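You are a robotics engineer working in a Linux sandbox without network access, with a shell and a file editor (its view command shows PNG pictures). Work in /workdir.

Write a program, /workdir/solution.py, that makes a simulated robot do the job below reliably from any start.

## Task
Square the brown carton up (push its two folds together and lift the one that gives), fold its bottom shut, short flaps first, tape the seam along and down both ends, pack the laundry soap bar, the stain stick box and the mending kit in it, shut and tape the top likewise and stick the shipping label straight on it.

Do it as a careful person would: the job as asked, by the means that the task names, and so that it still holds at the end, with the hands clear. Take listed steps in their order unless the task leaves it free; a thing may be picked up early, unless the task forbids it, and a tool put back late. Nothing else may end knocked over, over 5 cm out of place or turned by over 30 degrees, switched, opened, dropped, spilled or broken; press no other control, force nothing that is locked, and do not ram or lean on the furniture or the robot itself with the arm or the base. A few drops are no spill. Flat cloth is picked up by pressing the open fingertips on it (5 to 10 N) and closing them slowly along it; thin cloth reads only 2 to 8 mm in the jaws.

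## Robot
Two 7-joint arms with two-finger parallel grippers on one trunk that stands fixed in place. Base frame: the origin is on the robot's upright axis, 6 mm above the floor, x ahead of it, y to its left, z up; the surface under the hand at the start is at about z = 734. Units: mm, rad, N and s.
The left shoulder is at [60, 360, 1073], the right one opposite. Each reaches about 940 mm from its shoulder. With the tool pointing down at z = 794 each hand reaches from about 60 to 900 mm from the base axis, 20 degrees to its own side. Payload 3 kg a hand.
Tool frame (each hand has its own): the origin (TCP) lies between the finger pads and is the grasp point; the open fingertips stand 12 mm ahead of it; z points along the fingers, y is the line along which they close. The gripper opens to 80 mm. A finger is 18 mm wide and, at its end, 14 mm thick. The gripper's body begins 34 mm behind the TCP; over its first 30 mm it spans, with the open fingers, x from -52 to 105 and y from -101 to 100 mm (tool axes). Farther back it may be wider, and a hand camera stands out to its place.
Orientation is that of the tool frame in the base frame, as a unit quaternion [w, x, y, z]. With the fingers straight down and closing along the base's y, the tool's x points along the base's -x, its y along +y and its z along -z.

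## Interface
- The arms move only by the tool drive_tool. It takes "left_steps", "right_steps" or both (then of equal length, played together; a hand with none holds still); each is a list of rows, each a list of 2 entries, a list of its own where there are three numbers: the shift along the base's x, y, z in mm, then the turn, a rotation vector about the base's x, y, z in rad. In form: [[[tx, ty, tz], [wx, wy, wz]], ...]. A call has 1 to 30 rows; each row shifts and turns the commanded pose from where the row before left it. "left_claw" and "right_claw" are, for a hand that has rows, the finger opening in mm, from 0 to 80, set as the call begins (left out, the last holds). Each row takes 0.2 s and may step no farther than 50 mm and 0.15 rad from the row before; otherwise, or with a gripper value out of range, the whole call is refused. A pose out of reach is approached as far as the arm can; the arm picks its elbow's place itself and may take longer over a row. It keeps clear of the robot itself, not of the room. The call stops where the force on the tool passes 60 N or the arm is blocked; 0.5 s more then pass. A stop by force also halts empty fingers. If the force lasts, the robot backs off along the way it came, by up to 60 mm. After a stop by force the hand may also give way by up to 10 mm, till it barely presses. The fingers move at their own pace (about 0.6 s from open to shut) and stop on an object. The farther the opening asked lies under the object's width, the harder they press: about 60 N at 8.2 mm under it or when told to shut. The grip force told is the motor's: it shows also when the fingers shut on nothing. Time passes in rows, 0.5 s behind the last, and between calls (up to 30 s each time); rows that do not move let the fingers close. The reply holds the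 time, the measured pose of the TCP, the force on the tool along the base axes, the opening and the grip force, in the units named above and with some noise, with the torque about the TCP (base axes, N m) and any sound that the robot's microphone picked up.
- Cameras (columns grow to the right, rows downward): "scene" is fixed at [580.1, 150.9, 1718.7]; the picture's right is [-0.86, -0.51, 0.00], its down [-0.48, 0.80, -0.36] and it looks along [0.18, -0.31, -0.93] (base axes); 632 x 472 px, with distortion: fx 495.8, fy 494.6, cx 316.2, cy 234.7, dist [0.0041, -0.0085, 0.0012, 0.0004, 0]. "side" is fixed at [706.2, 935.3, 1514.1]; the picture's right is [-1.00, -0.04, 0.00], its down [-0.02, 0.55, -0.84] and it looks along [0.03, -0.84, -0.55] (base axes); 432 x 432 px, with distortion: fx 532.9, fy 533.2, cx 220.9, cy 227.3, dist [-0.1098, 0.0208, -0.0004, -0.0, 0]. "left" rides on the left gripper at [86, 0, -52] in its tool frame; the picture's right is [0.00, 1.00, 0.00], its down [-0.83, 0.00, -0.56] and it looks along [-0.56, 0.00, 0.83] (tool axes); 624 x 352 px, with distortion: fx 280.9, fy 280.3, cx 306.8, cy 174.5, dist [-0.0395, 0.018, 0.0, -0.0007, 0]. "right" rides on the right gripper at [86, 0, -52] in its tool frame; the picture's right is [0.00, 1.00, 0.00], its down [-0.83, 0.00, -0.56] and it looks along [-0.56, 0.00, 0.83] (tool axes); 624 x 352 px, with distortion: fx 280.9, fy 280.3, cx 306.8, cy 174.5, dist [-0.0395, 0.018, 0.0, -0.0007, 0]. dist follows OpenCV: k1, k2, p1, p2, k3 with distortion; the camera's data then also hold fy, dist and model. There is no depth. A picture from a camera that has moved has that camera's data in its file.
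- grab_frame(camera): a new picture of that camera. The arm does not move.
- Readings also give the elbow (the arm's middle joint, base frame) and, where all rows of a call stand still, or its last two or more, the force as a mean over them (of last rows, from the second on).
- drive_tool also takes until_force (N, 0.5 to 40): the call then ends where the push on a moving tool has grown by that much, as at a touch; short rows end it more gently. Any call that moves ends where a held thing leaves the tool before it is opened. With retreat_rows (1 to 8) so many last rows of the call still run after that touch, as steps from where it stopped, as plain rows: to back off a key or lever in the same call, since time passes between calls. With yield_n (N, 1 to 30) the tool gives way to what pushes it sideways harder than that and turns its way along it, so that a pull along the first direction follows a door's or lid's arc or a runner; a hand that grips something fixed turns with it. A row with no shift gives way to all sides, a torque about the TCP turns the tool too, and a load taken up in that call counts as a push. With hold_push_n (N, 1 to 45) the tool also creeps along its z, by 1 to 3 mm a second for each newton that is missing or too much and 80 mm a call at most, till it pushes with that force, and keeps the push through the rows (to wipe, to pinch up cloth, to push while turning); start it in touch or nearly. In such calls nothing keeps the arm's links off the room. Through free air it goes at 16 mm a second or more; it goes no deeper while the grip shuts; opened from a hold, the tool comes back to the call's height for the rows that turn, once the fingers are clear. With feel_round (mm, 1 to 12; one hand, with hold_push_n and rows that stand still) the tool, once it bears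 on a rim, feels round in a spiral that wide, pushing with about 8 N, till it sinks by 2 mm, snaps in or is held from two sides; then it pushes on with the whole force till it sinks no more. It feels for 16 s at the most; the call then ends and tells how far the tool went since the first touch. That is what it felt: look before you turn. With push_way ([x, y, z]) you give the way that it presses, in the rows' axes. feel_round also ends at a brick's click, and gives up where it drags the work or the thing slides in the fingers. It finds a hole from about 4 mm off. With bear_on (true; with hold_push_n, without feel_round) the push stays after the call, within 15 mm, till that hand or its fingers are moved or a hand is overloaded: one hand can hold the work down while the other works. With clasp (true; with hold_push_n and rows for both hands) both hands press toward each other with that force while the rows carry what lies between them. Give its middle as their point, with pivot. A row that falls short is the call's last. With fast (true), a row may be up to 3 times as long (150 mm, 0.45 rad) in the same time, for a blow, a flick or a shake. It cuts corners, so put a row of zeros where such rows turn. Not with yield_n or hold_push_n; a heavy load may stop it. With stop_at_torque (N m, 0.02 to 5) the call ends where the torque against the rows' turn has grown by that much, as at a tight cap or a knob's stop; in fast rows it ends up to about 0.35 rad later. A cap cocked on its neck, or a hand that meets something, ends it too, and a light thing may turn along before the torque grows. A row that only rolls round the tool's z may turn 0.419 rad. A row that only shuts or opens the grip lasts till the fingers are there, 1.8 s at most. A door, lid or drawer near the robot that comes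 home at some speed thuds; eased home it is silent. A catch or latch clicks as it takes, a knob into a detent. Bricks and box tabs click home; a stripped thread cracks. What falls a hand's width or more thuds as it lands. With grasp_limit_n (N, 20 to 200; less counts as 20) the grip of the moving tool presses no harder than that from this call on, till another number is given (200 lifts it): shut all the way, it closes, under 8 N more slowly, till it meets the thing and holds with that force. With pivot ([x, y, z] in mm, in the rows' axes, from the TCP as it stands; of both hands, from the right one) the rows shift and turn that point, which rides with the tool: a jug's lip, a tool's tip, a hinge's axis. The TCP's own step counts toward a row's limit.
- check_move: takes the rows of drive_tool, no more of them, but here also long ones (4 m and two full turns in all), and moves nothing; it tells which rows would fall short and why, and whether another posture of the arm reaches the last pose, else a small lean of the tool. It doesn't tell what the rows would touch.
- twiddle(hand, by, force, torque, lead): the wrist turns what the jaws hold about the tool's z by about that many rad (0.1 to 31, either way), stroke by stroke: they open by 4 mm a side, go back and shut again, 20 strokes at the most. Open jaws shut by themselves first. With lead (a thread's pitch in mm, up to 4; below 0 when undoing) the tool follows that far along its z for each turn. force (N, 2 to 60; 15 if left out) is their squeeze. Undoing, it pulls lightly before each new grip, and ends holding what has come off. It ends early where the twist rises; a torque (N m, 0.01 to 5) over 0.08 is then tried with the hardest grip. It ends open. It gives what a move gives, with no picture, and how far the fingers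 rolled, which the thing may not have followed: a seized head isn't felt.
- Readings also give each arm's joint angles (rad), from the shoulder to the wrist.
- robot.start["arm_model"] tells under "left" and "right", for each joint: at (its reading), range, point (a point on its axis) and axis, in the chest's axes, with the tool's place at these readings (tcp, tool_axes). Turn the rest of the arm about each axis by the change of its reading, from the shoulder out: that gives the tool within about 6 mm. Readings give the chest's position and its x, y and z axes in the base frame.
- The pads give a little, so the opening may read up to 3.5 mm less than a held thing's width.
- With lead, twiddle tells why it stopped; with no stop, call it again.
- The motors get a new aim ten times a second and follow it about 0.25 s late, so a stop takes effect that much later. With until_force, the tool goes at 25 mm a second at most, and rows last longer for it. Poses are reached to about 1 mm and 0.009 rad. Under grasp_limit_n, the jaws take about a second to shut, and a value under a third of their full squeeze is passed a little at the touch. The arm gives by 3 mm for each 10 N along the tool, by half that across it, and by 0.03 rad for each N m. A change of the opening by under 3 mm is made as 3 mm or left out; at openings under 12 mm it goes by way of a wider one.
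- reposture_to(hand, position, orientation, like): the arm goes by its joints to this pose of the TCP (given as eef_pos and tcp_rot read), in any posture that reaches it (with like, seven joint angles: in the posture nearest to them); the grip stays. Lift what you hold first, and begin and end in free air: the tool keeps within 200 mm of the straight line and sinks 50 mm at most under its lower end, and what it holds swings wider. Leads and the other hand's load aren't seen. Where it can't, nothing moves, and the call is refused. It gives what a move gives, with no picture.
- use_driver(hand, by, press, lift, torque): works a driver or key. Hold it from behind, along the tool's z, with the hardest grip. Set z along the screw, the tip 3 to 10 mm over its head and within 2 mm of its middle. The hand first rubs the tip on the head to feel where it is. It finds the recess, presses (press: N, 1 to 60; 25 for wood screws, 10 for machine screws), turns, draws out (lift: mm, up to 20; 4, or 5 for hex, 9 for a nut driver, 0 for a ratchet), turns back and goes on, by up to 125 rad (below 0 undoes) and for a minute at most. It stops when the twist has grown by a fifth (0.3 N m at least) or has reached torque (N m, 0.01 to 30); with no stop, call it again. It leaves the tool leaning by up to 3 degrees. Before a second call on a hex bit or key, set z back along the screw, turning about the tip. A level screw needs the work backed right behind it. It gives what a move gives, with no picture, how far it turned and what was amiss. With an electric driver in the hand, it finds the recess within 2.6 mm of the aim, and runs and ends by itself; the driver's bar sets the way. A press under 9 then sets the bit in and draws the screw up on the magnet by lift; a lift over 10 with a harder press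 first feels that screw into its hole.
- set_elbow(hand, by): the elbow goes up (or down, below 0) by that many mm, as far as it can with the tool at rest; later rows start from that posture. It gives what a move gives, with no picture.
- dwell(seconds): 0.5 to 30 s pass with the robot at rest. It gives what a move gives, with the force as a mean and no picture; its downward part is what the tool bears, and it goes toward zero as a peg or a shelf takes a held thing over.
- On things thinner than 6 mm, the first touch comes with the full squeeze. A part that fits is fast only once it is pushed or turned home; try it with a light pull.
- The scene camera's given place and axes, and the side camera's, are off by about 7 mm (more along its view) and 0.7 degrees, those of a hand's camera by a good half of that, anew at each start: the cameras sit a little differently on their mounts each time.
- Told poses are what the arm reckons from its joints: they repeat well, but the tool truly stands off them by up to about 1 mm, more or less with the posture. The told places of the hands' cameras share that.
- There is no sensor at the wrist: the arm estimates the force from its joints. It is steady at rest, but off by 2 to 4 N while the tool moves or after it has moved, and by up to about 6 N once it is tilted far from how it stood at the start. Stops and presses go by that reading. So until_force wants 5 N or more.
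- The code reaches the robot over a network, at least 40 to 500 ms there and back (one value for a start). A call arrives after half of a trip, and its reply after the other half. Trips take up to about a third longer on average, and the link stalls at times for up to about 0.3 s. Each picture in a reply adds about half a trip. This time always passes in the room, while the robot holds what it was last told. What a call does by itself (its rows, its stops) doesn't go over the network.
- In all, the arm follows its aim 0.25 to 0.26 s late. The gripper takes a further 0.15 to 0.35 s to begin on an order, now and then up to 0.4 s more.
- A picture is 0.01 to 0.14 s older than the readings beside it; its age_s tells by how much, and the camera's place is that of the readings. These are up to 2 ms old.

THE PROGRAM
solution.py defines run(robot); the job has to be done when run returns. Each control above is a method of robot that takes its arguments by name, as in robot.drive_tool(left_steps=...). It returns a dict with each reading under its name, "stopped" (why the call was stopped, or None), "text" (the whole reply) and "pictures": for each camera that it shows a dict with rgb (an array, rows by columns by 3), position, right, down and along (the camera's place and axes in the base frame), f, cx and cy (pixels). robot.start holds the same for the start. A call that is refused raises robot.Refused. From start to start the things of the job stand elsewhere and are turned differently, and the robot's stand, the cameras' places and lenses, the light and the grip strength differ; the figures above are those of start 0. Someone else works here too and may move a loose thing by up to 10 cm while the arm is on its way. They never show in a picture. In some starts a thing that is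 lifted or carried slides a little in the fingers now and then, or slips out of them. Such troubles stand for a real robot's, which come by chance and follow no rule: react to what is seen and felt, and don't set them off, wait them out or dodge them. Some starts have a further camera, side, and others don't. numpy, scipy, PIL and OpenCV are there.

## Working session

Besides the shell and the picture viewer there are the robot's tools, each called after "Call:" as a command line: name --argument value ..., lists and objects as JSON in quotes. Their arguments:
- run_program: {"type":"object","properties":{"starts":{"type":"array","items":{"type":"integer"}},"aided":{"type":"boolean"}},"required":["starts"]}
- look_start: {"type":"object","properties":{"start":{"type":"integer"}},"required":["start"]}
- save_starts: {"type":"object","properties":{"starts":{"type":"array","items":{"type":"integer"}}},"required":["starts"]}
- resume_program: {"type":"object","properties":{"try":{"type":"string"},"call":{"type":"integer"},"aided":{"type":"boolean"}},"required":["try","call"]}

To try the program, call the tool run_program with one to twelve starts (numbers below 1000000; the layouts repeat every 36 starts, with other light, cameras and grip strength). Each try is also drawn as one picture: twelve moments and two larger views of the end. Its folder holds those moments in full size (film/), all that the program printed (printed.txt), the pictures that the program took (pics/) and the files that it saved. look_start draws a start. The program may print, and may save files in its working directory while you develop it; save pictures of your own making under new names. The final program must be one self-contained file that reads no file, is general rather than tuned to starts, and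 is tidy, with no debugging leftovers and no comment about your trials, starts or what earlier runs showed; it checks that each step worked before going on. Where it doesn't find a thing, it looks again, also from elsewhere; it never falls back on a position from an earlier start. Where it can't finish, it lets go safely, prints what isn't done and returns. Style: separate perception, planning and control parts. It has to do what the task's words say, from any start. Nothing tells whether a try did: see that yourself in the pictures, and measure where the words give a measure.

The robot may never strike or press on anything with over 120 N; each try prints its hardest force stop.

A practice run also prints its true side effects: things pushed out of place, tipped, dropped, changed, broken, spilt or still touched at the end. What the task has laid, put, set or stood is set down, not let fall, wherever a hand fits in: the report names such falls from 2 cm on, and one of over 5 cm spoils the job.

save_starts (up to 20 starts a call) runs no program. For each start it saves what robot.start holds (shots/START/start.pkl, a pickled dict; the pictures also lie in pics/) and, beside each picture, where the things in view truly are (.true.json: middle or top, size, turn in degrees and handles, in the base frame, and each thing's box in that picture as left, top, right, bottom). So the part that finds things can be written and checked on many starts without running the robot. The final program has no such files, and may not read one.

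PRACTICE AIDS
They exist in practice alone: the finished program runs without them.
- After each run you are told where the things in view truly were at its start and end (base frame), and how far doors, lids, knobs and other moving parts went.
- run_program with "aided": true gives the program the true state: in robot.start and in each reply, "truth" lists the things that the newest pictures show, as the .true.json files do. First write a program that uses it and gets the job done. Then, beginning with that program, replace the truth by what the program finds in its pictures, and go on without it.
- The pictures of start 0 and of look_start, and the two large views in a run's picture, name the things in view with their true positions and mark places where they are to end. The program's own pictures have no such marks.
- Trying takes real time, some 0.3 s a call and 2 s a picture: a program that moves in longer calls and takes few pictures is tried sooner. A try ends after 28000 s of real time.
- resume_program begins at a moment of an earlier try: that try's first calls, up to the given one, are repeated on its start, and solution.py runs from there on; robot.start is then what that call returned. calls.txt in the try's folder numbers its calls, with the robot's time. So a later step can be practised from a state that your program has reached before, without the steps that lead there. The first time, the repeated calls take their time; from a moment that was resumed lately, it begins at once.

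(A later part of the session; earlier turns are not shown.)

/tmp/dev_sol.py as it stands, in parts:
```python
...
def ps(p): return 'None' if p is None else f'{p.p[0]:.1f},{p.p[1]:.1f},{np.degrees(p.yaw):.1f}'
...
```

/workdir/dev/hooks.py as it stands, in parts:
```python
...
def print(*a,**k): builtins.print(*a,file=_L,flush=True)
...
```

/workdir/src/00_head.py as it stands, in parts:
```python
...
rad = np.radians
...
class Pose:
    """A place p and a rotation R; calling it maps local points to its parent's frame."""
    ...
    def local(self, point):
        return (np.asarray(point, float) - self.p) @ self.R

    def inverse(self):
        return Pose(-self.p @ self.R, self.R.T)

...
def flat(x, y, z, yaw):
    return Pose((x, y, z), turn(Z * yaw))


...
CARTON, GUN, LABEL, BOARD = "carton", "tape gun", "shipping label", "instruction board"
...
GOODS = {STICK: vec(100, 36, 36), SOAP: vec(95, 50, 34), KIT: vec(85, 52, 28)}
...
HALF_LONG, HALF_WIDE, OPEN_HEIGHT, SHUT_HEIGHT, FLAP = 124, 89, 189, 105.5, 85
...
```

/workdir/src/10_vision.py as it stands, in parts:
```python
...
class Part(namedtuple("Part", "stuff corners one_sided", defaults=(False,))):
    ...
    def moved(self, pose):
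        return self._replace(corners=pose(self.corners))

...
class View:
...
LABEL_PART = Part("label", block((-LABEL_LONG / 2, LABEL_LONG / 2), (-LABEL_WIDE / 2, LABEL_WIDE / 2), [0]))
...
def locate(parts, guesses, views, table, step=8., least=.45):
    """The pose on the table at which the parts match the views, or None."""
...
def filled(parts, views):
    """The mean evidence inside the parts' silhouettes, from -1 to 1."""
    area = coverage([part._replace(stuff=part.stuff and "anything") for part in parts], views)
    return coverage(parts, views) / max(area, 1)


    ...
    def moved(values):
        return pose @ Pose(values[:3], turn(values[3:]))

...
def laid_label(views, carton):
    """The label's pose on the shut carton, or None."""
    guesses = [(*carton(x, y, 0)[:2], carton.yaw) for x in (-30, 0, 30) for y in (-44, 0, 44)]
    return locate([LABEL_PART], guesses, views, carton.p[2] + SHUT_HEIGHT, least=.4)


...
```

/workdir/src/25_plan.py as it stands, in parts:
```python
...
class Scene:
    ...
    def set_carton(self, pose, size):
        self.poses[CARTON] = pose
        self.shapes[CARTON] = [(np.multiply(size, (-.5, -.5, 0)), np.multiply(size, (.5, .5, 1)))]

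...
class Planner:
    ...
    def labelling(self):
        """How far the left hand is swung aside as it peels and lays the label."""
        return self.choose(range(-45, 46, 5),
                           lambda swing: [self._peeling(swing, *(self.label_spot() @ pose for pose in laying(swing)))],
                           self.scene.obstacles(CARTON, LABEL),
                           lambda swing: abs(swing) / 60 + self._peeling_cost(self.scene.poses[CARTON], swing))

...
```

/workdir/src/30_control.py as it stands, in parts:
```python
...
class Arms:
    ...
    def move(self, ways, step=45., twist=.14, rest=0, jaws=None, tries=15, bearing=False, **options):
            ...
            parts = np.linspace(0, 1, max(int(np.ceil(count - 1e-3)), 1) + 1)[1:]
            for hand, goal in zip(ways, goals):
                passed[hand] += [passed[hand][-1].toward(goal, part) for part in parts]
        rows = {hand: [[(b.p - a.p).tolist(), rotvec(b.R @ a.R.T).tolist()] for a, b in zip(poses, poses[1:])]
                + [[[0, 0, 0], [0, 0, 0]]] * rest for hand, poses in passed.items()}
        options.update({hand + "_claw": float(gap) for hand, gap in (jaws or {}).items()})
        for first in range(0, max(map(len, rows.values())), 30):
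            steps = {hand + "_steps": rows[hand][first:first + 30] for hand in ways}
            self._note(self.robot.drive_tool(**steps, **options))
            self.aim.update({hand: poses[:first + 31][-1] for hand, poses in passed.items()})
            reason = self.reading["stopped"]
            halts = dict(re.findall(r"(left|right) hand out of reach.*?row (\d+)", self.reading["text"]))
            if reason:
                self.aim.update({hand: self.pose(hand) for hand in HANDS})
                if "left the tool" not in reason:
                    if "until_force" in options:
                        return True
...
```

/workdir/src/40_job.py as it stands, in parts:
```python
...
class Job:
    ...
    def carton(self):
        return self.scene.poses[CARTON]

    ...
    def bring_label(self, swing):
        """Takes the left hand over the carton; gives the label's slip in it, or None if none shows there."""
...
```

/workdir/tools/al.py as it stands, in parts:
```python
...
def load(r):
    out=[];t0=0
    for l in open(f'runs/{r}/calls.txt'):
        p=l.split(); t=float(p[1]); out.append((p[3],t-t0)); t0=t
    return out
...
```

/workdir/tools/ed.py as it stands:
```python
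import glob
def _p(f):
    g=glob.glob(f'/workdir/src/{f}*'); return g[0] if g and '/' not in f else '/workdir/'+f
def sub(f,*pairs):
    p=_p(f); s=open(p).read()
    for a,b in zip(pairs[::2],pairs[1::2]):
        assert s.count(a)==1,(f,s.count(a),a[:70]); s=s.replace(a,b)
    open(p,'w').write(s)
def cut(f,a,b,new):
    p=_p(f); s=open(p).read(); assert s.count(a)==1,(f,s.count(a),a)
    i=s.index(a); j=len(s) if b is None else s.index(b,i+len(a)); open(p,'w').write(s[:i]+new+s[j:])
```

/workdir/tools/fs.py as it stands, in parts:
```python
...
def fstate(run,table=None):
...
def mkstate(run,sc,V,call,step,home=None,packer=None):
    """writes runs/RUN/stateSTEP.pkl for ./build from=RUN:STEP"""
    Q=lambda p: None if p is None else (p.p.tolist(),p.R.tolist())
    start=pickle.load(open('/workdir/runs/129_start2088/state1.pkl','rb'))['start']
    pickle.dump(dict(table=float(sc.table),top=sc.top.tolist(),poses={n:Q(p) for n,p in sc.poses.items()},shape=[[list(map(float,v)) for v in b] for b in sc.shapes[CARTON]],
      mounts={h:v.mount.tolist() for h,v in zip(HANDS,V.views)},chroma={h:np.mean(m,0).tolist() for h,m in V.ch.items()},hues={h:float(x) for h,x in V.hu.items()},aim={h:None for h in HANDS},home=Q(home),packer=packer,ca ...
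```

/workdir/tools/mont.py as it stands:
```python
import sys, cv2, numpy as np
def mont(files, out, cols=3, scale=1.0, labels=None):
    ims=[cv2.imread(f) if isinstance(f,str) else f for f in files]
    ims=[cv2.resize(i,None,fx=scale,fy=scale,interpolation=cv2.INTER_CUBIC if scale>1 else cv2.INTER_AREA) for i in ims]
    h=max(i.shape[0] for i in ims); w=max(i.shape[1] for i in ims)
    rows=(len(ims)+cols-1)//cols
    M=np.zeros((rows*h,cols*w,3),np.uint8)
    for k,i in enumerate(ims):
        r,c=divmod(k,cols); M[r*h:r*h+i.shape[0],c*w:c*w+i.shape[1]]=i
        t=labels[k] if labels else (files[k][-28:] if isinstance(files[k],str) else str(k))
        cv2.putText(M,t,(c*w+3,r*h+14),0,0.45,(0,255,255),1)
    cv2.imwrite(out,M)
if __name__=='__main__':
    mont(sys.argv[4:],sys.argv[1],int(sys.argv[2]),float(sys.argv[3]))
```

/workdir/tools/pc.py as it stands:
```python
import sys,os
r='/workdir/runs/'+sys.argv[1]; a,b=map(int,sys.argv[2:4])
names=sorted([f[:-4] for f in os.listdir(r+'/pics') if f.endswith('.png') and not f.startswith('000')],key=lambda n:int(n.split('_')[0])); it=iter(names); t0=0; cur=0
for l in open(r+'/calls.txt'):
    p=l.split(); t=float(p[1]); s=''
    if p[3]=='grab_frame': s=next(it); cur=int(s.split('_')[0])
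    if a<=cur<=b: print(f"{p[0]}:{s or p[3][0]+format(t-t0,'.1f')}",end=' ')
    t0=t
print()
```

View /tmp/tv.png

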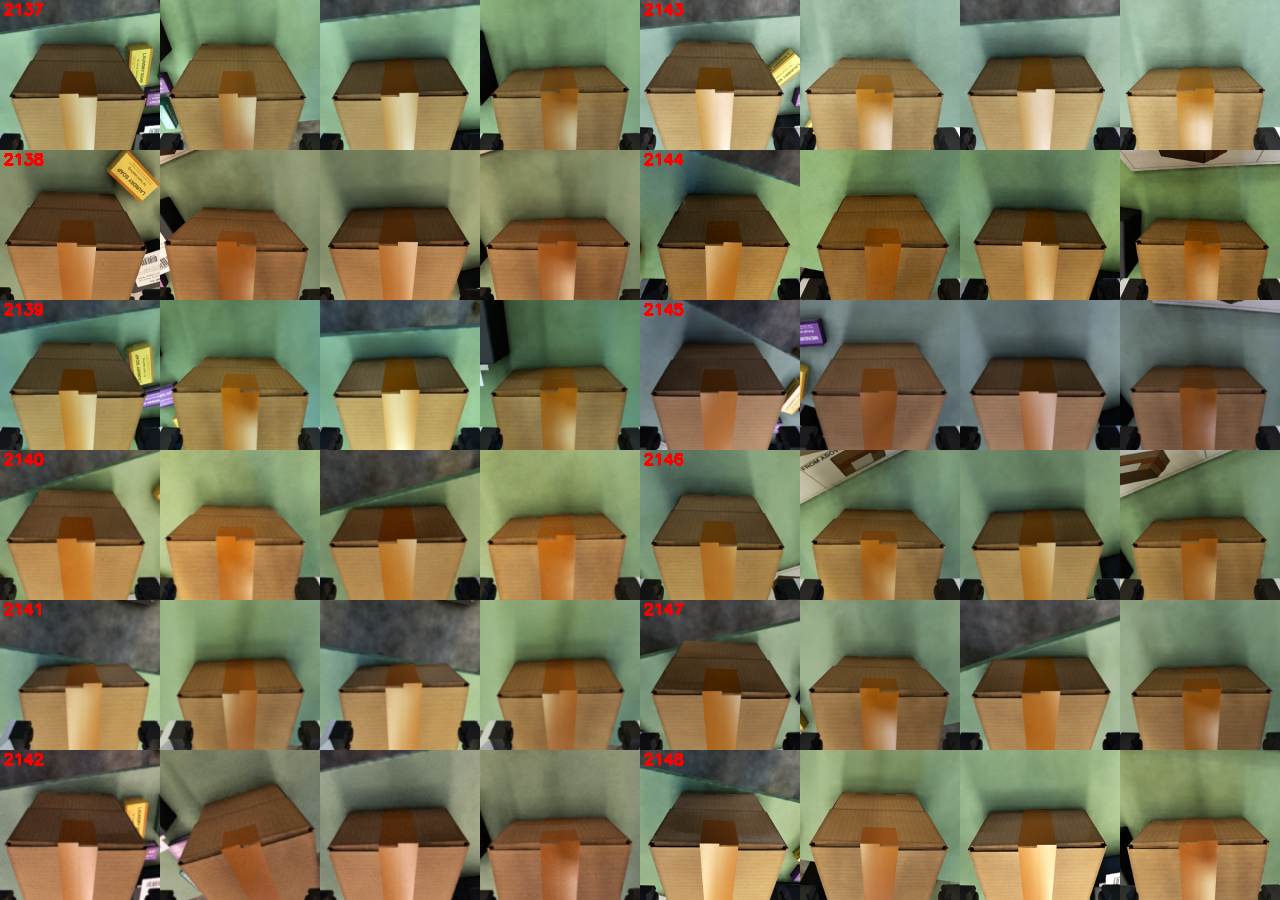

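View /tmp/m.png

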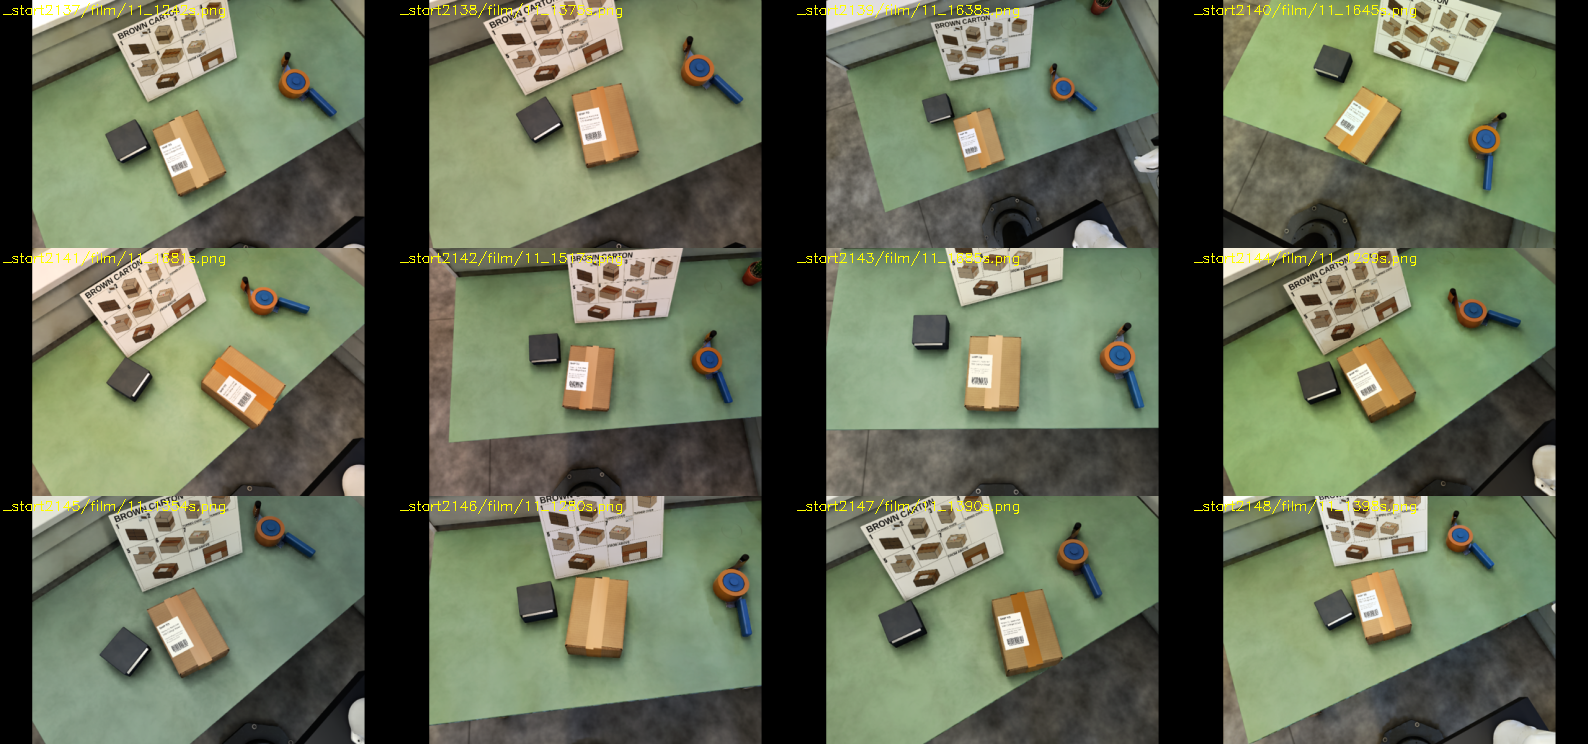

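```bash
cd /workdir && cat tools/tv.py | head -40; for r in 149_start2141 149_start2146 142_start2128; do ls runs/$r/pics/*.png | xargs -n1 basename | sed 's/.png//;s/_left/l/;s/_right/r/' | tr '\n' ' '; echo; done; ls -d runs/*2108; ls runs/*2108/pics/*.png | xargs -n1 basename | sed 's/.png//;s/_left/l/;s/_right/r/' | tr '\n' ' '; grep -n "def label" -A95 src/40_job.py
```

```text
import sys,glob,os,re,cv2,numpy as np
rows=[]
for r in sorted(glob.glob(f'runs/{sys.argv[1]}*')):
    fs=sorted((int(f.split('_')[0]),f.split('_')[1][0],f) for f in os.listdir(r+'/pics') if f.endswith('.png') and not f.startswith('000'))
    hits=[i for i in range(1,len(fs)-4) if [f[1] for f in fs[i:i+5]]==list('lrrrl') and fs[i+1][0]==fs[i][0]+1 and fs[i+3][0]-fs[i][0]<16]
    print(r[-4:],[fs[i][0] for i in hits],end='; ')
    ims=[]
    # last check before turn-over and the last one
    first=[i for i in hits if fs[i][0]<fs[hits[-1]][0]-150]
    for i in ((first or hits)[-1],hits[-1]):
        for k in (2,3):
            im=cv2.imread(f'{r}/pics/{fs[i+k][2]}')[20:300,160:460]; ims.append(cv2.resize(im,(160,150),interpolation=cv2.INTER_AREA))
    row=np.hstack(ims); cv2.putText(row,r[-4:],(3,14),0,.5,(0,0,255),2); rows.append(row)
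if len(rows)%2: rows.append(0*rows[0])
h=len(rows)//2
cv2.imwrite('/tmp/tv.png',np.hstack([np.vstack(rows[:h]),np.vstack(rows[h:])]))
000l 000r 000_scene 000_side 003l 004r 008l 009r 013l 014r 038l 042r 047l 048r 051l 056l 060r 064l 065r 068l 087l 088r 101l 102r 105l 118l 119r 131l 132r 144l 145r 156l 157r 168r 213l 215r 218r 222r 243l 244r 256l 257r 260r 361r 366l 369l 372l 375r 501r 539r 559r 562r 566r 572r 586r 601l 604l 607l 610r 643r 680r 699r 711l 712r 722l 723r 735l 736r 747r 787l 788r 791r 795r 799l 808r 814r 827l 828r 847l 848r 
000l 000r 000_scene 000_side 003l 005r 008l 009r 013l 014r 038l 042r 046l 047r 050l 070l 071r 084l 085r 088l 103l 104r 117l 118r 130l 131r 145l 146r 157r 205l 206r 209r 212r 235l 236r 248l 249r 254r 258r 264r 278r 281r 293r 319r 333r 347l 350l 353l 361l 364l 368l 371r 407r 433r 447r 458l 459r 470l 471r 481l 482r 494r 539l 540r 543r 547r 551l 560r 566r 578l 579r 598l 599r 
000l 000r 000_scene 000_side 004l 005r 009l 010r 014l 015r 038l 042r 046l 047r 050l 069l 070r 083l 084r 087l 100l 101r 115l 116r 129l 130r 143l 144r 155r 200l 201r 205r 209r 231l 232r 244l 245r 248r 285r 289l 292l 295l 299r 358r 396r 415r 419r 423r 431r 445r 457l 460l 463l 467r 568r 605r 624r 635l 636r 647l 648r 659l 660r 671r 715l 716r 720r 723r 726l 734r 739r 752l 753r 771l 772r 
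runs/136_start2108
000l 000r 000_scene 000_side 003l 004r 008l 009r 013l 014r 037l 041r 046l 047r 050l 070l 071r 083l 084r 087l 100l 101r 114l 115r 127l 128r 141l 142r 150r 200l 201r 204r 208r 230l 231r 242l 243r 246r 250r 256r 270r 274r 320r 346r 359r 373l 377l 380l 384r 402r 440r 460r 472l 473r 485l 486r 498l 499r 509r 553l 554r 557r 561r 565l 573r 579r 593l 594r 612l 613r 
```

```bash
cd /workdir && R=runs; ./py tools/mont.py /tmp/m.png 3 0.7 $R/149_start2141/pics/218_right.png $R/149_start2141/pics/222_right.png $R/149_start2143/pics/705_left.png $R/142_start2128/pics/624_right.png $R/136_start2108/pics/460_right.png $R/149_start2146/pics/{551_left,560_right,566_right,578_left,579_right,598_left,599_right}.png; grep -n "def .*label" src/*.py; sed -n '/# Label/,/^def run/p' src/40_job.py | head -120
```

```text
src/10_vision.py:476:def held_label(root, views):
src/10_vision.py:486:def laid_label(views, carton):
src/20_poses.py:152:def pinching_label(x, z, slope, swing):
src/20_poses.py:162:def label_root(swing):
src/25_plan.py:756:    def label_spot(self):
src/25_plan.py:765:    def labelling(self):
src/25_plan.py:782:    def smoothing(self, label):
src/30_control.py:449:    def label_on_feeder(self):
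src/30_control.py:453:    def laid_label(self):
src/40_job.py:563:    def stick_label(self):
src/40_job.py:577:    def take_label(self):
src/40_job.py:593:    def bring_label(self, swing):
src/40_job.py:605:    def lay_label(self, way):
src/40_job.py:622:    def smooth_label(self, label):
    # Label

    def stick_label(self):
        swing, slip = self.take_label()
        root = label_root(swing)
        for _ in range(3):
            spot = self.planner.label_spot()
            self.lay_label([spot @ pose @ root @ (root @ slip).inverse() for pose in laying(swing)])
            if (laid := self.eyes.laid_label()) or not (slip := self.bring_label(swing)):
                break
        self.arms.jaws("left", 80)
        self.smooth_label(laid or self.planner.label_spot())
        laid = self.eyes.laid_label()
        if laid is None or abs(wrap(laid.yaw - self.carton.yaw, np.pi)) > rad(6):
            raise Failure("the label is not seen lying straight on the carton")

    def take_label(self):
        """Peels the label off and brings it over the carton; gives the hand's swing and the label's slip in it."""
        arms = self.arms
        for _ in range(4):
            self.eyes.seek(LABEL)
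            swing, (stroke,) = needed(self.planner.labelling(), "take the label")
            peel = [self.scene.poses[LABEL] @ pose for pose in peeling(swing)]
            arms.travel(stroke)
            arms.go("left", *peel[1:3], step=8)
            arms.jaws("left", 0, limit=25)
            with arms.carrying():
                arms.go("left", *peel[3:], step=5)
            if (slip := self.bring_label(swing)) or not self.eyes.label_on_feeder():
                return swing, slip or self.bring_label(swing) or Pose(0 * X)
        raise Failure("the label could not be taken")

    def bring_label(self, swing):
        """Takes the left hand over the carton; gives the label's slip in it, or None if none shows there."""
        with contextlib.suppress(Failure):
            self.eyes.measure_standing(SHUT_HEIGHT, hands=["right"])
        arms, spot = self.arms, self.planner.label_spot()
        arms.travel(Stroke("left", [spot @ pose for pose in laying(swing)], 0, LABEL_BALLS), twist=.1, open_jaws=False)
        for azimuths in ((110, 90, 70), (70, 50)):
            views = self.eyes.look(spot.p + 50 * Z, {"right": azimuths}, 60, 280)
            if slip := held_label(arms.pose("left") @ label_root(swing), views):
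                return slip
        return None

    def lay_label(self, way):
        """Lays the label, and holds the carton while the finger is drawn off the label's glue, slowly and level.

        The jaws then shut again, so that a label which has stayed on the finger is held and can be laid anew.
        """
        arms = self.arms
        arms.go("left", *way, step=4, rest=2)
        holding = self.planner.steadying_beside(arms.obstacles(["right"], [CARTON]))
        if holding:
            with contextlib.suppress(FellShort):
                arms.travel(*holding.strokes)
                arms.shift(["right"], -48 * Z, step=6, rest=2)
        arms.jaws("left", 14)
        arms.shift(["left"], self.carton.R @ vec(-45, 0, 8), step=1.6, rest=5)
        arms.jaws("left", 0, limit=25)
        arms.shift(HANDS, 50 * Z, step=15)

    def smooth_label(self, label):
        arms, (stroke,) = self.arms, needed(self.planner.smoothing(label), "press the label down").strokes
        arms.travel(stroke, above=45)
        for pose in stroke.poses:
            arms.go(stroke.hand, pose + 25 * Z, step=20)
            arms.go(stroke.hand, pose + -5 * Z, step=6, rest=3)
            arms.go(stroke.hand, pose + 25 * Z, step=20)

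    def withdraw(self):
        """Lowers and lets go whatever is still held, and takes the hands clear."""
        arms = self.arms
        busy = [hand for hand in HANDS if hand not in arms.idle()]
        with contextlib.suppress(Failure, arms.robot.Refused):
            if busy:
                arms.shift(busy, -400 * Z, step=5, until_force=8)
                for hand in busy:
                    arms.jaws(hand, min(arms.gap(hand) + 30, 80))
        with contextlib.suppress(Failure, arms.robot.Refused):
            arms.park()


def run(robot):
```

View /tmp/m.png

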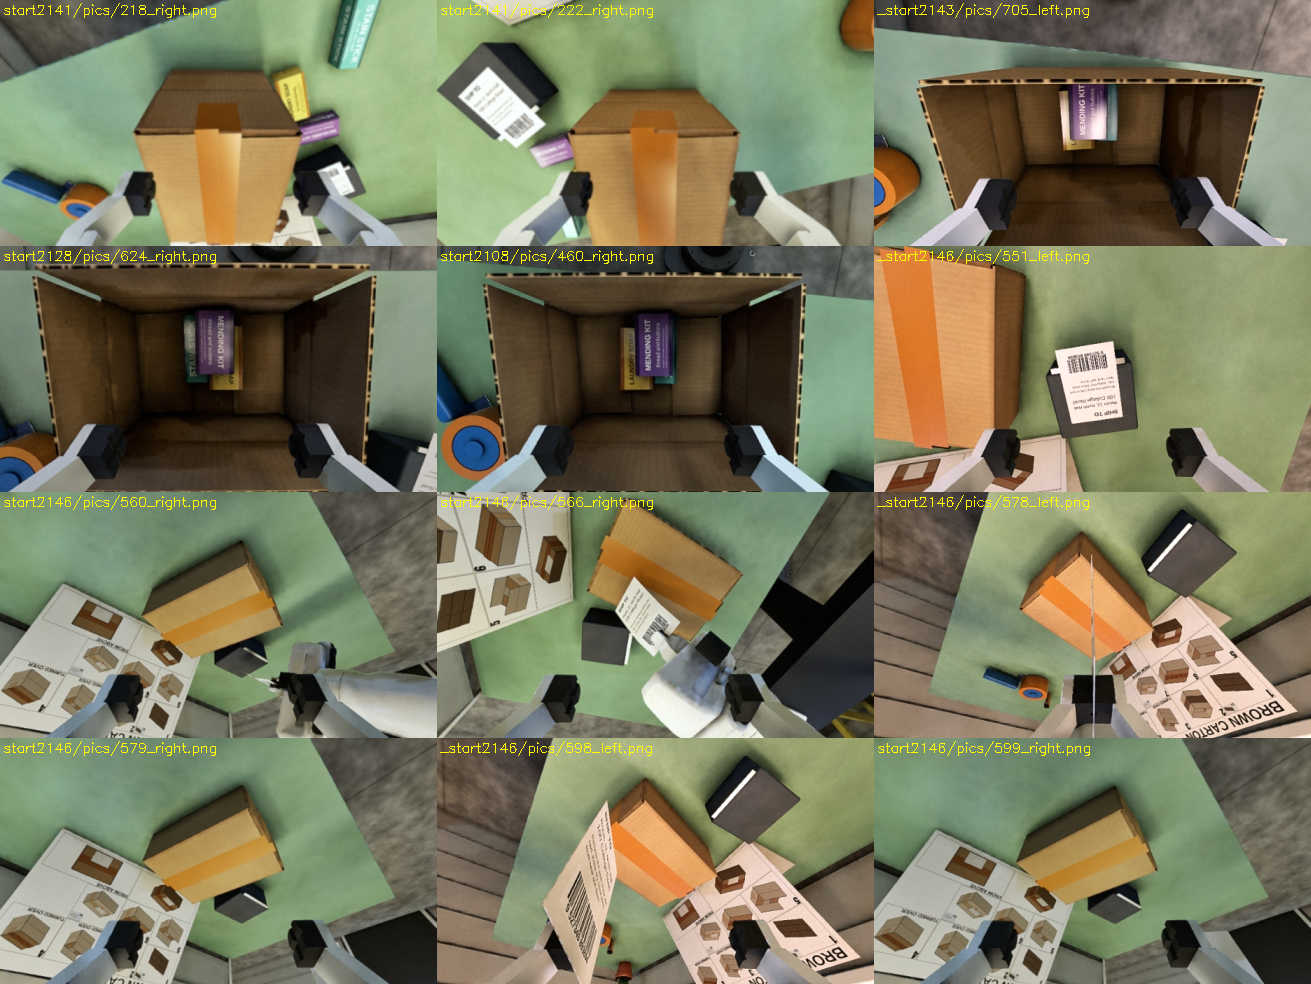

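```bash
cd /workdir && sed -n 470,500p src/10_vision.py; sed -n 445,463p src/30_control.py; sed -n 148,185p src/20_poses.py; sed -n 754,792p src/25_plan.py; cat tools/fs.py | head -40; grep -n "def fit\b\|def fit(" -A40 src/10_vision.py | head -80
```

```text
    guesses = [(0, 0, -15 * np.sin(sag), 0, sag, 0) for sag in (0, .25, .5)[:3 if lifted else 1]]
    values = search(model, guesses, (3, 1, 2, 0, .08, 0) if lifted else (2, 2, 1, 0, 0, .04), [view])
    return moved(values), filled(model(values), [view])


def held_label(root, views):
    """How a held label is shifted and turned from root, where its drooping body should begin; None if unseen."""
    def model(values):
        body = root @ flat(values[0], values[1], 0, values[2]) @ Pose(0 * X, turn(Y * values[3]))
        return [Part("label", body(block((0, LABEL_WIDE), (-LABEL_WIDE / 2, LABEL_WIDE / 2), [0])))]

    found = fit(model, (0, 0, 0, .25), vec(3, 3, .1, .1), views, (14, 9, 5, 3))
    return flat(*found.values[:2], 0, found.values[2]) if filled(model(found.values), views) > 0 else None


def laid_label(views, carton):
    """The label's pose on the shut carton, or None."""
    guesses = [(*carton(x, y, 0)[:2], carton.yaw) for x in (-30, 0, 30) for y in (-44, 0, 44)]
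    return locate([LABEL_PART], guesses, views, carton.p[2] + SHUT_HEIGHT, least=.4)


def calibrate(views, mounts, carton, table, height_doubt):
    """Fits the cameras' mounts, in place, so that all views agree on the flat carton; gives its pose."""
    def model(values):
        for mount, error in zip(mounts, values[4:].reshape(-1, 6)):
            mount[:] = error
        return placed(PARTS[CARTON], values, values[3])

    spreads = np.r_[15, 15, .1, height_doubt, np.tile((3, 3, 4, .006, .006, .006), len(mounts))]
    start = np.r_[carton.p[:2], carton.yaw, table, np.zeros(6 * len(mounts))]
                self.scene.set_carton(found.pose, (2 * HALF_LONG, 2 * HALF_WIDE, top))
                return found, views
        raise Failure("the carton does not stand as it should")

    def label_on_feeder(self):
        views = self.look(self.scene.poses[LABEL].p, {"left": (0, -25, 25)}, 70, 330)
        return find(LABEL, views, self.scene.table, self.scene.in_the_open)

    def laid_label(self):
        return laid_label(self.measure_standing(SHUT_HEIGHT)[1], self.scene.poses[CARTON])

    def taped(self, height):
        """Whether tape shows all along the seam and down both ends."""
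        views = self.measure_standing(height)[1]
        carton = self.scene.poses[CARTON]
        for end in (-1, 1):
            azimuths = np.degrees(carton.yaw) + 90 * (1 + end) - end * vec(0, 20, 40)
            views += self.look(carton(end * HALF_LONG, 0, height - 25), {"right": azimuths}, 56, 210)
        return min(tape_cover(views, carton, height)) > .8
TAPE_CUT = [(-130, -44, 41), (-129, -44, 37), (-126, -44, 35), (-122, -43, 33)]
TAPE_LEAVE = [(-160, -35, 38), (-165, -20, 20), (-165, -20, 20, -140), (-60, -20, 20, -210)]


def pinching_label(x, z, slope, swing):
    """The fingers on the faces of the label's sloping end, the hand swung aside in that end's plane."""
    return tip(vec(x, 0, z), vec(cos(slope), 0, -sin(slope)) * cos(swing) + Y * sin(swing), Y)


def peeling(swing):
    way = [(-85, 10), (-56, 4), (-37, 8.5), (-37, 18), (-42, 48), (-57, 98)]
    return [pinching_label(x - 6 * abs(sin(swing)), FEEDER_HEIGHT + z, 30, swing) for x, z in way]


def label_root(swing):
    """Where the label's pinched end joins its body, in the tool's frame."""
    return pinching_label(-17, 0, 0, swing).inverse()


def laying(swing):
    """The label's far edge touches down first; the hand then swings about that edge."""
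    way = [(48, 35, 25), (48, 35, -3), (35, 40, 0), (25, 47, 0), (15, 55, 0), (7, 60, 0), (1, 62, 0)]
    return [pinching_label(LABEL_LONG / 2 - 80 * cos(rise) - 17 * cos(slope), 80 * sin(rise) + 17 * sin(slope) + up,
                           slope, swing) for rise, slope, up in way]


STOW_LEAN = 8


def holding_good(name, lean):
    """The hand on a good that reaches out under the camera, as near its middle as the carton's wall allows."""
    length, _, height = GOODS[name]
    overhang, depth = (22, 0) if name == SOAP else (41 - (height - 7) * max(sin(STOW_LEAN - lean), 0), 7)
    return Pose((overhang - length / 2, 0, height - depth), axes(vec(-sin(lean), 0, -cos(lean)), X))


def eyeing_good(name):
    """The hand over a good, turned as for the grip and tilted so that its camera looks down on it."""
        return None

    def label_spot(self):
        return self.scene.poses[CARTON] @ Pose((0, 44, SHUT_HEIGHT))

    def _peeling(self, swing, *onward):
        return Stroke("left", [*(self.scene.poses[LABEL] @ pose for pose in peeling(swing)), *onward], 24)

    def _peeling_cost(self, carton, swing):
        return max(15 - self._room_beside(carton, SHUT_HEIGHT, self._peeling(swing)), 0) / 5

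    def labelling(self):
        """How far the left hand is swung aside as it peels and lays the label."""
        return self.choose(range(-45, 46, 5),
                           lambda swing: [self._peeling(swing, *(self.label_spot() @ pose for pose in laying(swing)))],
                           self.scene.obstacles(CARTON, LABEL),
                           lambda swing: abs(swing) / 60 + self._peeling_cost(self.scene.poses[CARTON], swing))

    def steadying_beside(self, obstacles):
        """Where the right hand holds the shut carton down while the left one is over it."""
        top = self.scene.poses[CARTON] + Z * SHUT_HEIGHT

        def strokes_of(option):
            x, lean = option
            return [Stroke("right", [top @ (steadying("right", up, lean) + x * X) for up in (40, 0)])]

        return self.choose(itertools.product(range(20, 101, 40), (30, 45, 60)), strokes_of, obstacles, room=60)

    def smoothing(self, label):
        """Which hand presses the laid label down, piece by piece."""
        def strokes_of(option):
            hand, lean = option
            slant = sin(lean) * unit(-label.local(self.arms[hand].points[1]) * (1, 1, 0))
            return [Stroke(hand, [label @ pressing(X * x, 0, slant) for x in (38, 0, -25, -45)], 24)]

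        return self.choose(itertools.product(HANDS, (0, 15)), strokes_of, self.scene.obstacles(CARTON),
                           lambda o: o[1] / 15)
"""survey state of a final-build run from its pics: sc,P,V=fstate(run); V('668_left',gap)"""
from st import *
import json
from mont import mont
from fv import draw
def fstate(run,table=None):
    names=sorted(os.path.basename(f)[:-4] for f in glob.glob(f'/workdir/runs/{run}/pics/*.png'))
    names=sorted([n for n in names if not n.startswith('000')],key=lambda n:int(n.split('_')[0]))
    def raw(n):
        d=json.load(open(f'/workdir/runs/{run}/pics/{n}.json')); d['rgb']=cv2.imread(f'/workdir/runs/{run}/pics/{n}.png')[:,:,::-1]; return d
    mounts={h:np.zeros(6) for h in HANDS}; ch={h:[] for h in HANDS}; hu={h:CARD_HUE for h in HANDS}
    def V(n,gap=80):
        d=raw(n); h=n.split('_')[1]; c=table_chroma(d['rgb'])
        if c is not None and len(ch[h])<len(SURVEY): ch[h].append(c)
        return View(d,mounts[h],gap,np.mean(ch[h] or [TABLE_CHROMA],0),hu[h])
    views=[V(n) for n in names[:2*len(SURVEY)]]
    sc,P=load('113_start2042','state1'); sc.poses={}
    c=next(p for v in views if (p:=find_flat_carton([v],740.)))
    for h,t in zip(HANDS,(views[::2],views[1::2])):
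        hu[h]=flat_carton_hue(t,c)
        for v in t: v.sort_colours(hu[h])
    c=calibrate(views,list(mounts.values()),c,740.,12)
    if table: c=calibrate(views,list(mounts.values()),c,table,.3)
    sc.table=c.p[2]; sc.poses[CARTON]=c; sc.top=find_table_top(views,sc.table); sc.shapes[CARTON]=Scene().shapes[CARTON]
    for name in (BOARD, GUN, LABEL, *GOODS):
        f=find_board(views, sc.table) if name == BOARD else find(name, views, sc.table, sc.in_the_open)
        if f: sc.poses[name]=f
    V.names=names; V.views=views; V.ch=ch; V.hu=hu
    return sc,P,V
def mkstate(run,sc,V,call,step,home=None,packer=None):
    """writes runs/RUN/stateSTEP.pkl for ./build from=RUN:STEP"""
    Q=lambda p: None if p is None else (p.p.tolist(),p.R.tolist())
    start=pickle.load(open('/workdir/runs/129_start2088/state1.pkl','rb'))['start']
    pickle.dump(dict(table=float(sc.table),top=sc.top.tolist(),poses={n:Q(p) for n,p in sc.poses.items()},shape=[[list(map(float,v)) for v in b] for b in sc.shapes[CARTON]],
      mounts={h:v.mount.tolist() for h,v in zip(HANDS,V.views)},chroma={h:np.mean(m,0).tolist() for h,m in V.ch.items()},hues={h:float(x) for h,x in V.hu.items()},aim={h:None for h in HANDS},home=Q(home),packer=packer,call=call,step=step,start=start),open(f'/workdir/runs/{run}/state{step}.pkl','wb'))
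239:def fit(model, values, spreads, views, reaches=(9, 5, 3)):
240-    """Fits the model's outline to the edges seen; spreads say how well the values are known."""
241-    prior = values = np.array(values, float)
242-    for reach in reaches:
243-        matches, total = [], 0
244-        for view in views:
245-            weights, spots, normals, stuffs = silhouette(model(values), view)
246-            total += len(spots)
247-            if len(spots):
248-                edges, found = find_edges(view, spots, normals, stuffs, reach)
249-                matches.append((view, weights[found], edges[found], normals[found]))
250-
251-        def misfit(scaled):
252-            corners = np.vstack([part.corners for part in model(prior + scaled * spreads)])
253-            gaps = [np.sum((view.project(w @ corners) - e) * n, 1) for view, w, e, n in matches]
254-            return np.concatenate([scaled] + [np.sign(gap) * np.sqrt(np.log1p(gap ** 2)) for gap in gaps])
255-
256-        solved = least_squares(misfit, (values - prior) / spreads, max_nfev=25)
257-        values = prior + solved.x * spreads
258-    close = int(np.sum(np.abs(solved.fun[len(values):]) < 1.2))
259-    return Fit(values, close / max(total, 1), close)
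260-
261-
262-def placed(parts, values, table):
263-    pose = flat(values[0], values[1], table, values[2])
264-    return [part.moved(pose) for part in parts]
265-
266-
267-def good_parts(name):
268-    length, width, height = GOODS[name]
269-    return [Part(name, block((-length / 2, length / 2), (-width / 2, width / 2), (0, height)))]
270-
271-
272-def flat_carton_parts():
273-    def panel(half, left, right):
274-        return Part("card",
275-                    np.array([(x, y, z + dz) for x in (-half, half) for y, z in (left, right) for dz in (-2, 2)]))
276-
277-    return [panel(HALF_TUBE, (118, 2), (-118, 2)), panel(HALF_TUBE - 4, (-122, 2), (-288, 8)),
278-            panel(HALF_TUBE - 4, (118, 6), (-48, 12)), panel(HALF_TUBE, (-52, 12), (-288, 12)),
279-            panel(50.5, (LEFT_FOLD, 6), (-50, 12)), panel(50.5, (-50, 12), (RIGHT_FOLD, 12))]
```

```bash
cd /workdir && grep -n "^def locate" -A18 src/10_vision.py; grep -n "^def filled" -A16 src/10_vision.py; sed -n 8,30p src/10_vision.py;  sed -n 78,112p src/10_vision.py; sed -n 470,530p runs/149_start2146/calls.txt | tr '\n' ';' | sed 's/drive_tool/d/g'; ./py tools/pc.py 149_start2146 551 599; cat > /tmp/t.py <<'E'
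from fs import *
sc,P,V=fstate('149_start2146')
c=flat(668,-59,sc.table,rad(-9))
for a,b,g in (('578_left','579_right',0),('598_left','599_right',80)):
    vs=[V(a,g),V(b)]
    l=laid_label(vs,c)
    print(l and (ps(c.inverse()@l),[filled([LABEL_PART.moved(l)],[v]) for v in vs],filled([LABEL_PART.moved(l)],vs)))
E
./py /tmp/t.py
```

```text
325:def locate(parts, guesses, views, table, step=8., least=.45):
326-    """The pose on the table at which the parts match the views, or None."""
327-    def model(values):
328-        return placed(parts, values, table)
329-
330-    if not len(guesses):
331-        return None
332-    size = np.ptp(np.vstack([part.corners for part in parts]), axis=0).max()
333-    rough = search(model, guesses, (step, step, 2 * step / size), views)
334-    found = fit(model, rough, vec(15, 15, .2), views)
335-    if found.support < least or found.count < 14 or filled(model(found.values), views) < .15:
336-        return None
337-    return flat(found.values[0], found.values[1], table, found.values[2])
338-
339-
340-def guesses_at(points, anchor, yaws):
341-    """Poses at which a thing's point anchor lies at one of the points."""
342-    return [(*(point - turn(Z * yaw) @ anchor)[:2], yaw) for point in points for yaw in rad(yaws)]
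343-
457:def filled(parts, views):
458-    """The mean evidence inside the parts' silhouettes, from -1 to 1."""
459-    area = coverage([part._replace(stuff=part.stuff and "anything") for part in parts], views)
460-    return coverage(parts, views) / max(area, 1)
461-
462-
463-def close_up(name, pose, view, lifted):
464-    """The likeliest pose of a good between the fingers, near the expected one, and how well it is filled."""
465-    def moved(values):
466-        return pose @ Pose(values[:3], turn(values[3:]))
467-
468-    def model(values):
469-        return [part.moved(moved(values)) for part in PARTS[name]]
470-
471-    guesses = [(0, 0, -15 * np.sin(sag), 0, sag, 0) for sag in (0, .25, .5)[:3 if lifted else 1]]
472-    values = search(model, guesses, (3, 1, 2, 0, .08, 0) if lifted else (2, 2, 1, 0, 0, .04), [view])
473-    return moved(values), filled(model(values), [view])
# For each colour, its range of hues and its least saturation.
HUES = {"table": (68, 146, .09), "brown": (8, 42, .30), "amber": (36, 42, .6), "yellow": (42, 64, .33),
        "mint": (120, 197, .14), "teal": (138, 197, .25), "blue": (198, 245, .28), "purple": (255, 330, .15)}
EVIDENCE = {
    "anything": (1, {}),
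    "card": (-.6, {"table": -1, "yellow": .3, "brown": 1}),
    "blue": (-1, {"blue": 1}),
    "handle": (-1, {"brown": -.2, "blue": 1}),
    "roll": (-.3, {"table": -1, "brown": 1, "blue": .3}),
    "label": (-1, {"white": 1}),
    "feeder": (.3, {"table": -1, "brown": -1, "yellow": -1, "white": .3, "dark": 1}),
    SOAP: (-.4, {"table": -1, "pale": .5, "brown": -.05, "amber": .7, "purple": -1, "teal": -1, "yellow": 1}),
    STICK: (-.2, {"table": -1, "pale": .5, "brown": -1, "yellow": -1, "purple": -1, "mint": .5, "teal": 1}),
    KIT: (-.2, {"table": -1, "pale": .5, "brown": -1, "yellow": -1, "teal": -1, "purple": 1}),
}

Fit = namedtuple("Fit", "values support count")


class Part(namedtuple("Part", "stuff corners one_sided", defaults=(False,))):
    """A convex piece of a model. A one-sided one is flat, and shows from where its corners run anticlockwise.

    A piece of no stuff may look like anything, and hides the others.

    def sort_colours(self, card_hue):
        """Marks where each colour shows; a brown that is clearly yellower than the card counts as yellow, too."""
        hue, saturation, value = self.hsv
        found = {name: (hue >= low) & (hue < high) & (saturation > least) & (value > .07)
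                 for name, (low, high, least) in HUES.items()}
        found["yellow"] |= found["brown"] & (hue > card_hue + 7)
        level = np.median(value[found["table"]]) if found["table"].any() else .6
        found["lit table"] = found["table"] & (value > .55 * level) & (saturation > .14)
        found["dark"] = ~found["table"] & (value < .35 * level)
        found["pale"] = (saturation < .33) & (value > np.where(found["table"], 1.35, .9) * level)
        white = np.where(found["table"], (saturation < .22) & (value > 1.3 * level),
                         (saturation < .32) & (value > .95 * level))
        found["white"] = cv2.morphologyEx(white.astype(np.uint8), cv2.MORPH_CLOSE, np.ones((3, 3))) > 0
        self.colours = {name: mask & self.seen for name, mask in found.items()}
        self.card_hue, self._evidence = card_hue, {}

    def evidence(self, stuff):
        """For each pixel, from -1 to 1, how much it looks like that stuff."""
        if stuff not in self._evidence:
            other, weights = EVIDENCE[stuff]
            image = np.float32(other) * self.seen
            for colour, weight in weights.items():
                image[self.colours[colour]] = weight
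            self._evidence[stuff] = image
        return self._evidence[stuff]

    def overlook_card(self, corners):
        """Leaves the card within those corners out of what is seen."""
        within = cv2.fillConvexPoly(np.uint8(0 * self.seen), cv2.convexHull(np.int32(self.project(corners))), 1)
        self.seen &= (within == 0) | ~self.colours["brown"]
        self.sort_colours(self.card_hue)

    @property
    def camera(self):
470 1111.0 s d;471 1112.5 s d;472 1113.7 s d;473 1115.0 s d;474 1118.2 s d;475 1123.6 s d;476 1126.1 s d;477 1130.9 s d;478 1135.9 s d;479 1137.2 s d;480 1138.2 s d;481 1139.7 s d;482 1141.5 s d;483 1143.1 s d;484 1144.6 s d;485 1146.4 s d;486 1151.0 s d;487 1154.5 s reposture_to;488 1156.5 s d;489 1156.7 s grab_frame;490 1156.9 s grab_frame;491 1160.9 s d;492 1162.9 s d;493 1163.1 s grab_frame;494 1169.2 s d;495 1170.5 s d;496 1171.5 s d;497 1171.6 s grab_frame;498 1177.7 s d;499 1179.0 s d;500 1180.0 s d;501 1180.1 s grab_frame;502 1185.5 s d;503 1187.5 s d;504 1189.6 s d;505 1192.0 s d;506 1196.6 s d;507 1200.0 s d;508 1201.3 s d;509 1201.4 s grab_frame;510 1205.1 s d;511 1206.3 s d;512 1207.4 s d;513 1211.4 s d;514 1212.7 s d;515 1212.8 s grab_frame;516 1218.5 s d;517 1221.5 s d;518 1222.8 s d;519 1225.4 s d;520 1226.9 s d;521 1233.5 s d;522 1235.0 s d;523 1237.0 s d;524 1238.5 s d;525 1241.6 s d;526 1242.8 s d;527 1243.0 s grab_frame;528 1243.2 s grab_frame;529 1245.3 s d;530 1250.2 s d;501:551_left 502:d5.4 503:d2.0 504:d2.1 505:d2.4 506:d4.6 507:d3.4 508:d1.3 509:560_right 510:d3.7 511:d1.2 512:d1.1 513:d4.0 514:d1.3 515:566_right 516:d5.7 517:d3.0 518:d1.3 519:d2.6 520:d1.5 521:d6.6 522:d1.5 523:d2.0 524:d1.5 525:d3.1 526:d1.2 527:578_left 528:579_right 529:d2.1 530:d4.9 531:d2.0 532:d1.0 533:d2.2 534:d1.0 535:d1.2 536:d2.2 537:d1.1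 538:d1.0 539:d2.2 540:d1.1 541:d0.8 542:d2.3 543:d1.0 544:d3.8 545:d1.2 546:598_left 547:599_right 548:d3.5 549:d1.3 
('187,-55,22', [1.0, 0.9171648163962425], 0.9188624006691761)
None
```

```bash
cd /workdir && cat > /tmp/e.py <<'E'
from ed import *
sub('10_vision',"""    return locate([LABEL_PART], guesses, views, carton.p[2] + SHUT_HEIGHT, least=.4)
""","""    label = locate([LABEL_PART], guesses, views, carton.p[2] + SHUT_HEIGHT, least=.4)
    return label if label and np.all(np.abs(carton.local(label.p)[:2]) < (HALF_LONG - 30, HALF_WIDE - 15)) else None
""")
E
./py /tmp/e.py; ./py /tmp/t.py; grep -n "watch\|WATCH" dev/hooks.py build | head; cat > /tmp/t2.py <<'E'
from fs import *
sc,P,V=fstate('149_start2146',table=743.); print(sc.table)
home=sc.poses[GUN]
for g in GOODS: sc.poses.pop(g)
sc.set_carton(flat(668,-59,sc.table,rad(-9)),(2*HALF_LONG,2*HALF_WIDE,SHUT_HEIGHT))
print(P.labelling().option)
import json
d=json.load(open('runs/149_start2146/pics/566_right.json')); print([k for k in d])
mkstate('149_start2146',sc,V,508,11,home,'right')
E
./py /tmp/t2.py; grep -a "table" runs/148_start2131/log.txt | head -3; grep -n "SHUT_HEIGHT =\|SHUT_HEIGHT," src/00_head.py; ls runs/149_start2146
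```

```text
None
None
dev/hooks.py:39:            if globals().get('WATCH') and re.search(WATCH,w):
build:11:    s+=f"WATCH={a.get('watch')!r}\n"
743.0878914483601
-5
['position', 'right', 'down', 'along', 'f', 'cx', 'cy', 'fy', 'dist', 'model', 'age_s']
113:HALF_LONG, HALF_WIDE, OPEN_HEIGHT, SHUT_HEIGHT, FLAP = 124, 89, 189, 105.5, 85
calls.txt
film
film.png
pics
printed.txt
solution.py
state11.pkl
```

```bash
cd /workdir && cat > dev/x9.py <<'E'

def _tl(self):
    return -5, self.bring_label(-5) or Pose(0*X)
Job.take_label=_tl
E
sed -n 30,48p dev/hooks.py | cut -c1-220; ./build from=149_start2146:11 last=11 extra=dev/x9.py watch=lay_label
```

```text
            s.n+=1
            if name=='grab_frame':
                p=rep['pictures'][k['camera']]; T=rep.get('truth') or []; T=T.get('things',T) if isinstance(T,dict) else T
                cv2.imwrite(f'v{s.n:03d}.png',p['rgb'][:,:,::-1]); h=k['camera']
                pickle.dump(dict({a:b for a,b in p.items() if a!='rgb'},truth=T,hand=h,where=w,gap=s.job.arms.gap(h) if h in HANDS else 0,state=_state(s.job)),open(f'v{s.n:03d}.pkl','wb'))
                print(f'[{s.n}] {w} PIC {h}',_truth(T)); return rep
            hs=[h for h in HANDS if h+'_steps' in k or k.get('hand')==h] or HANDS; s.t=rep['time']
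            extra=[l for l in rep['text'].split('\n') if l and not l.startswith(('left_','right_','time','chest','stops so','hardest')) and 'joints allow' not in l]
            print(f"[{s.n}] {rep['time']:.0f}s {w}",name[:6] if name!='drive_tool' else '',*[f"|{h[0]} {fm(rep[h+'_eef_pos'])} F{fm(rep[h+'_force'])} g{rep[h+'_finger_gap']:.1f}"+(f"/{rep[h+'_grasp_force']:.1f}" if rep[h
            if globals().get('WATCH') and re.search(WATCH,w):
                T=s.r.grab_frame(camera='scene').get('truth') or []; s.n+=1; print('      T',_truth(T.get('things',T) if isinstance(T,dict) else T))
            return rep
        return call
def _state(job):
    P=lambda p: None if p is None else (p.p.tolist(),p.R.tolist())
    sc=job.scene
    return dict(table=float(sc.table),top=None if sc.top is None else sc.top.tolist(),poses={n:P(p) for n,p in sc.poses.items()},shape=[[list(map(float,v)) for v in b] for b in sc.shapes[CARTON]],
                mounts={h:m.tolist() for h,m in job.eyes.mounts.items()},chroma={h:np.mean(m,0).tolist() for h,m in job.eyes.chromas.items() if m},hues={h:float(x) for h,x in job.eyes.card_hues.items()},aim={h:P(p) for h
def _restore(job,d):
resume 149_start2146 call 508
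```

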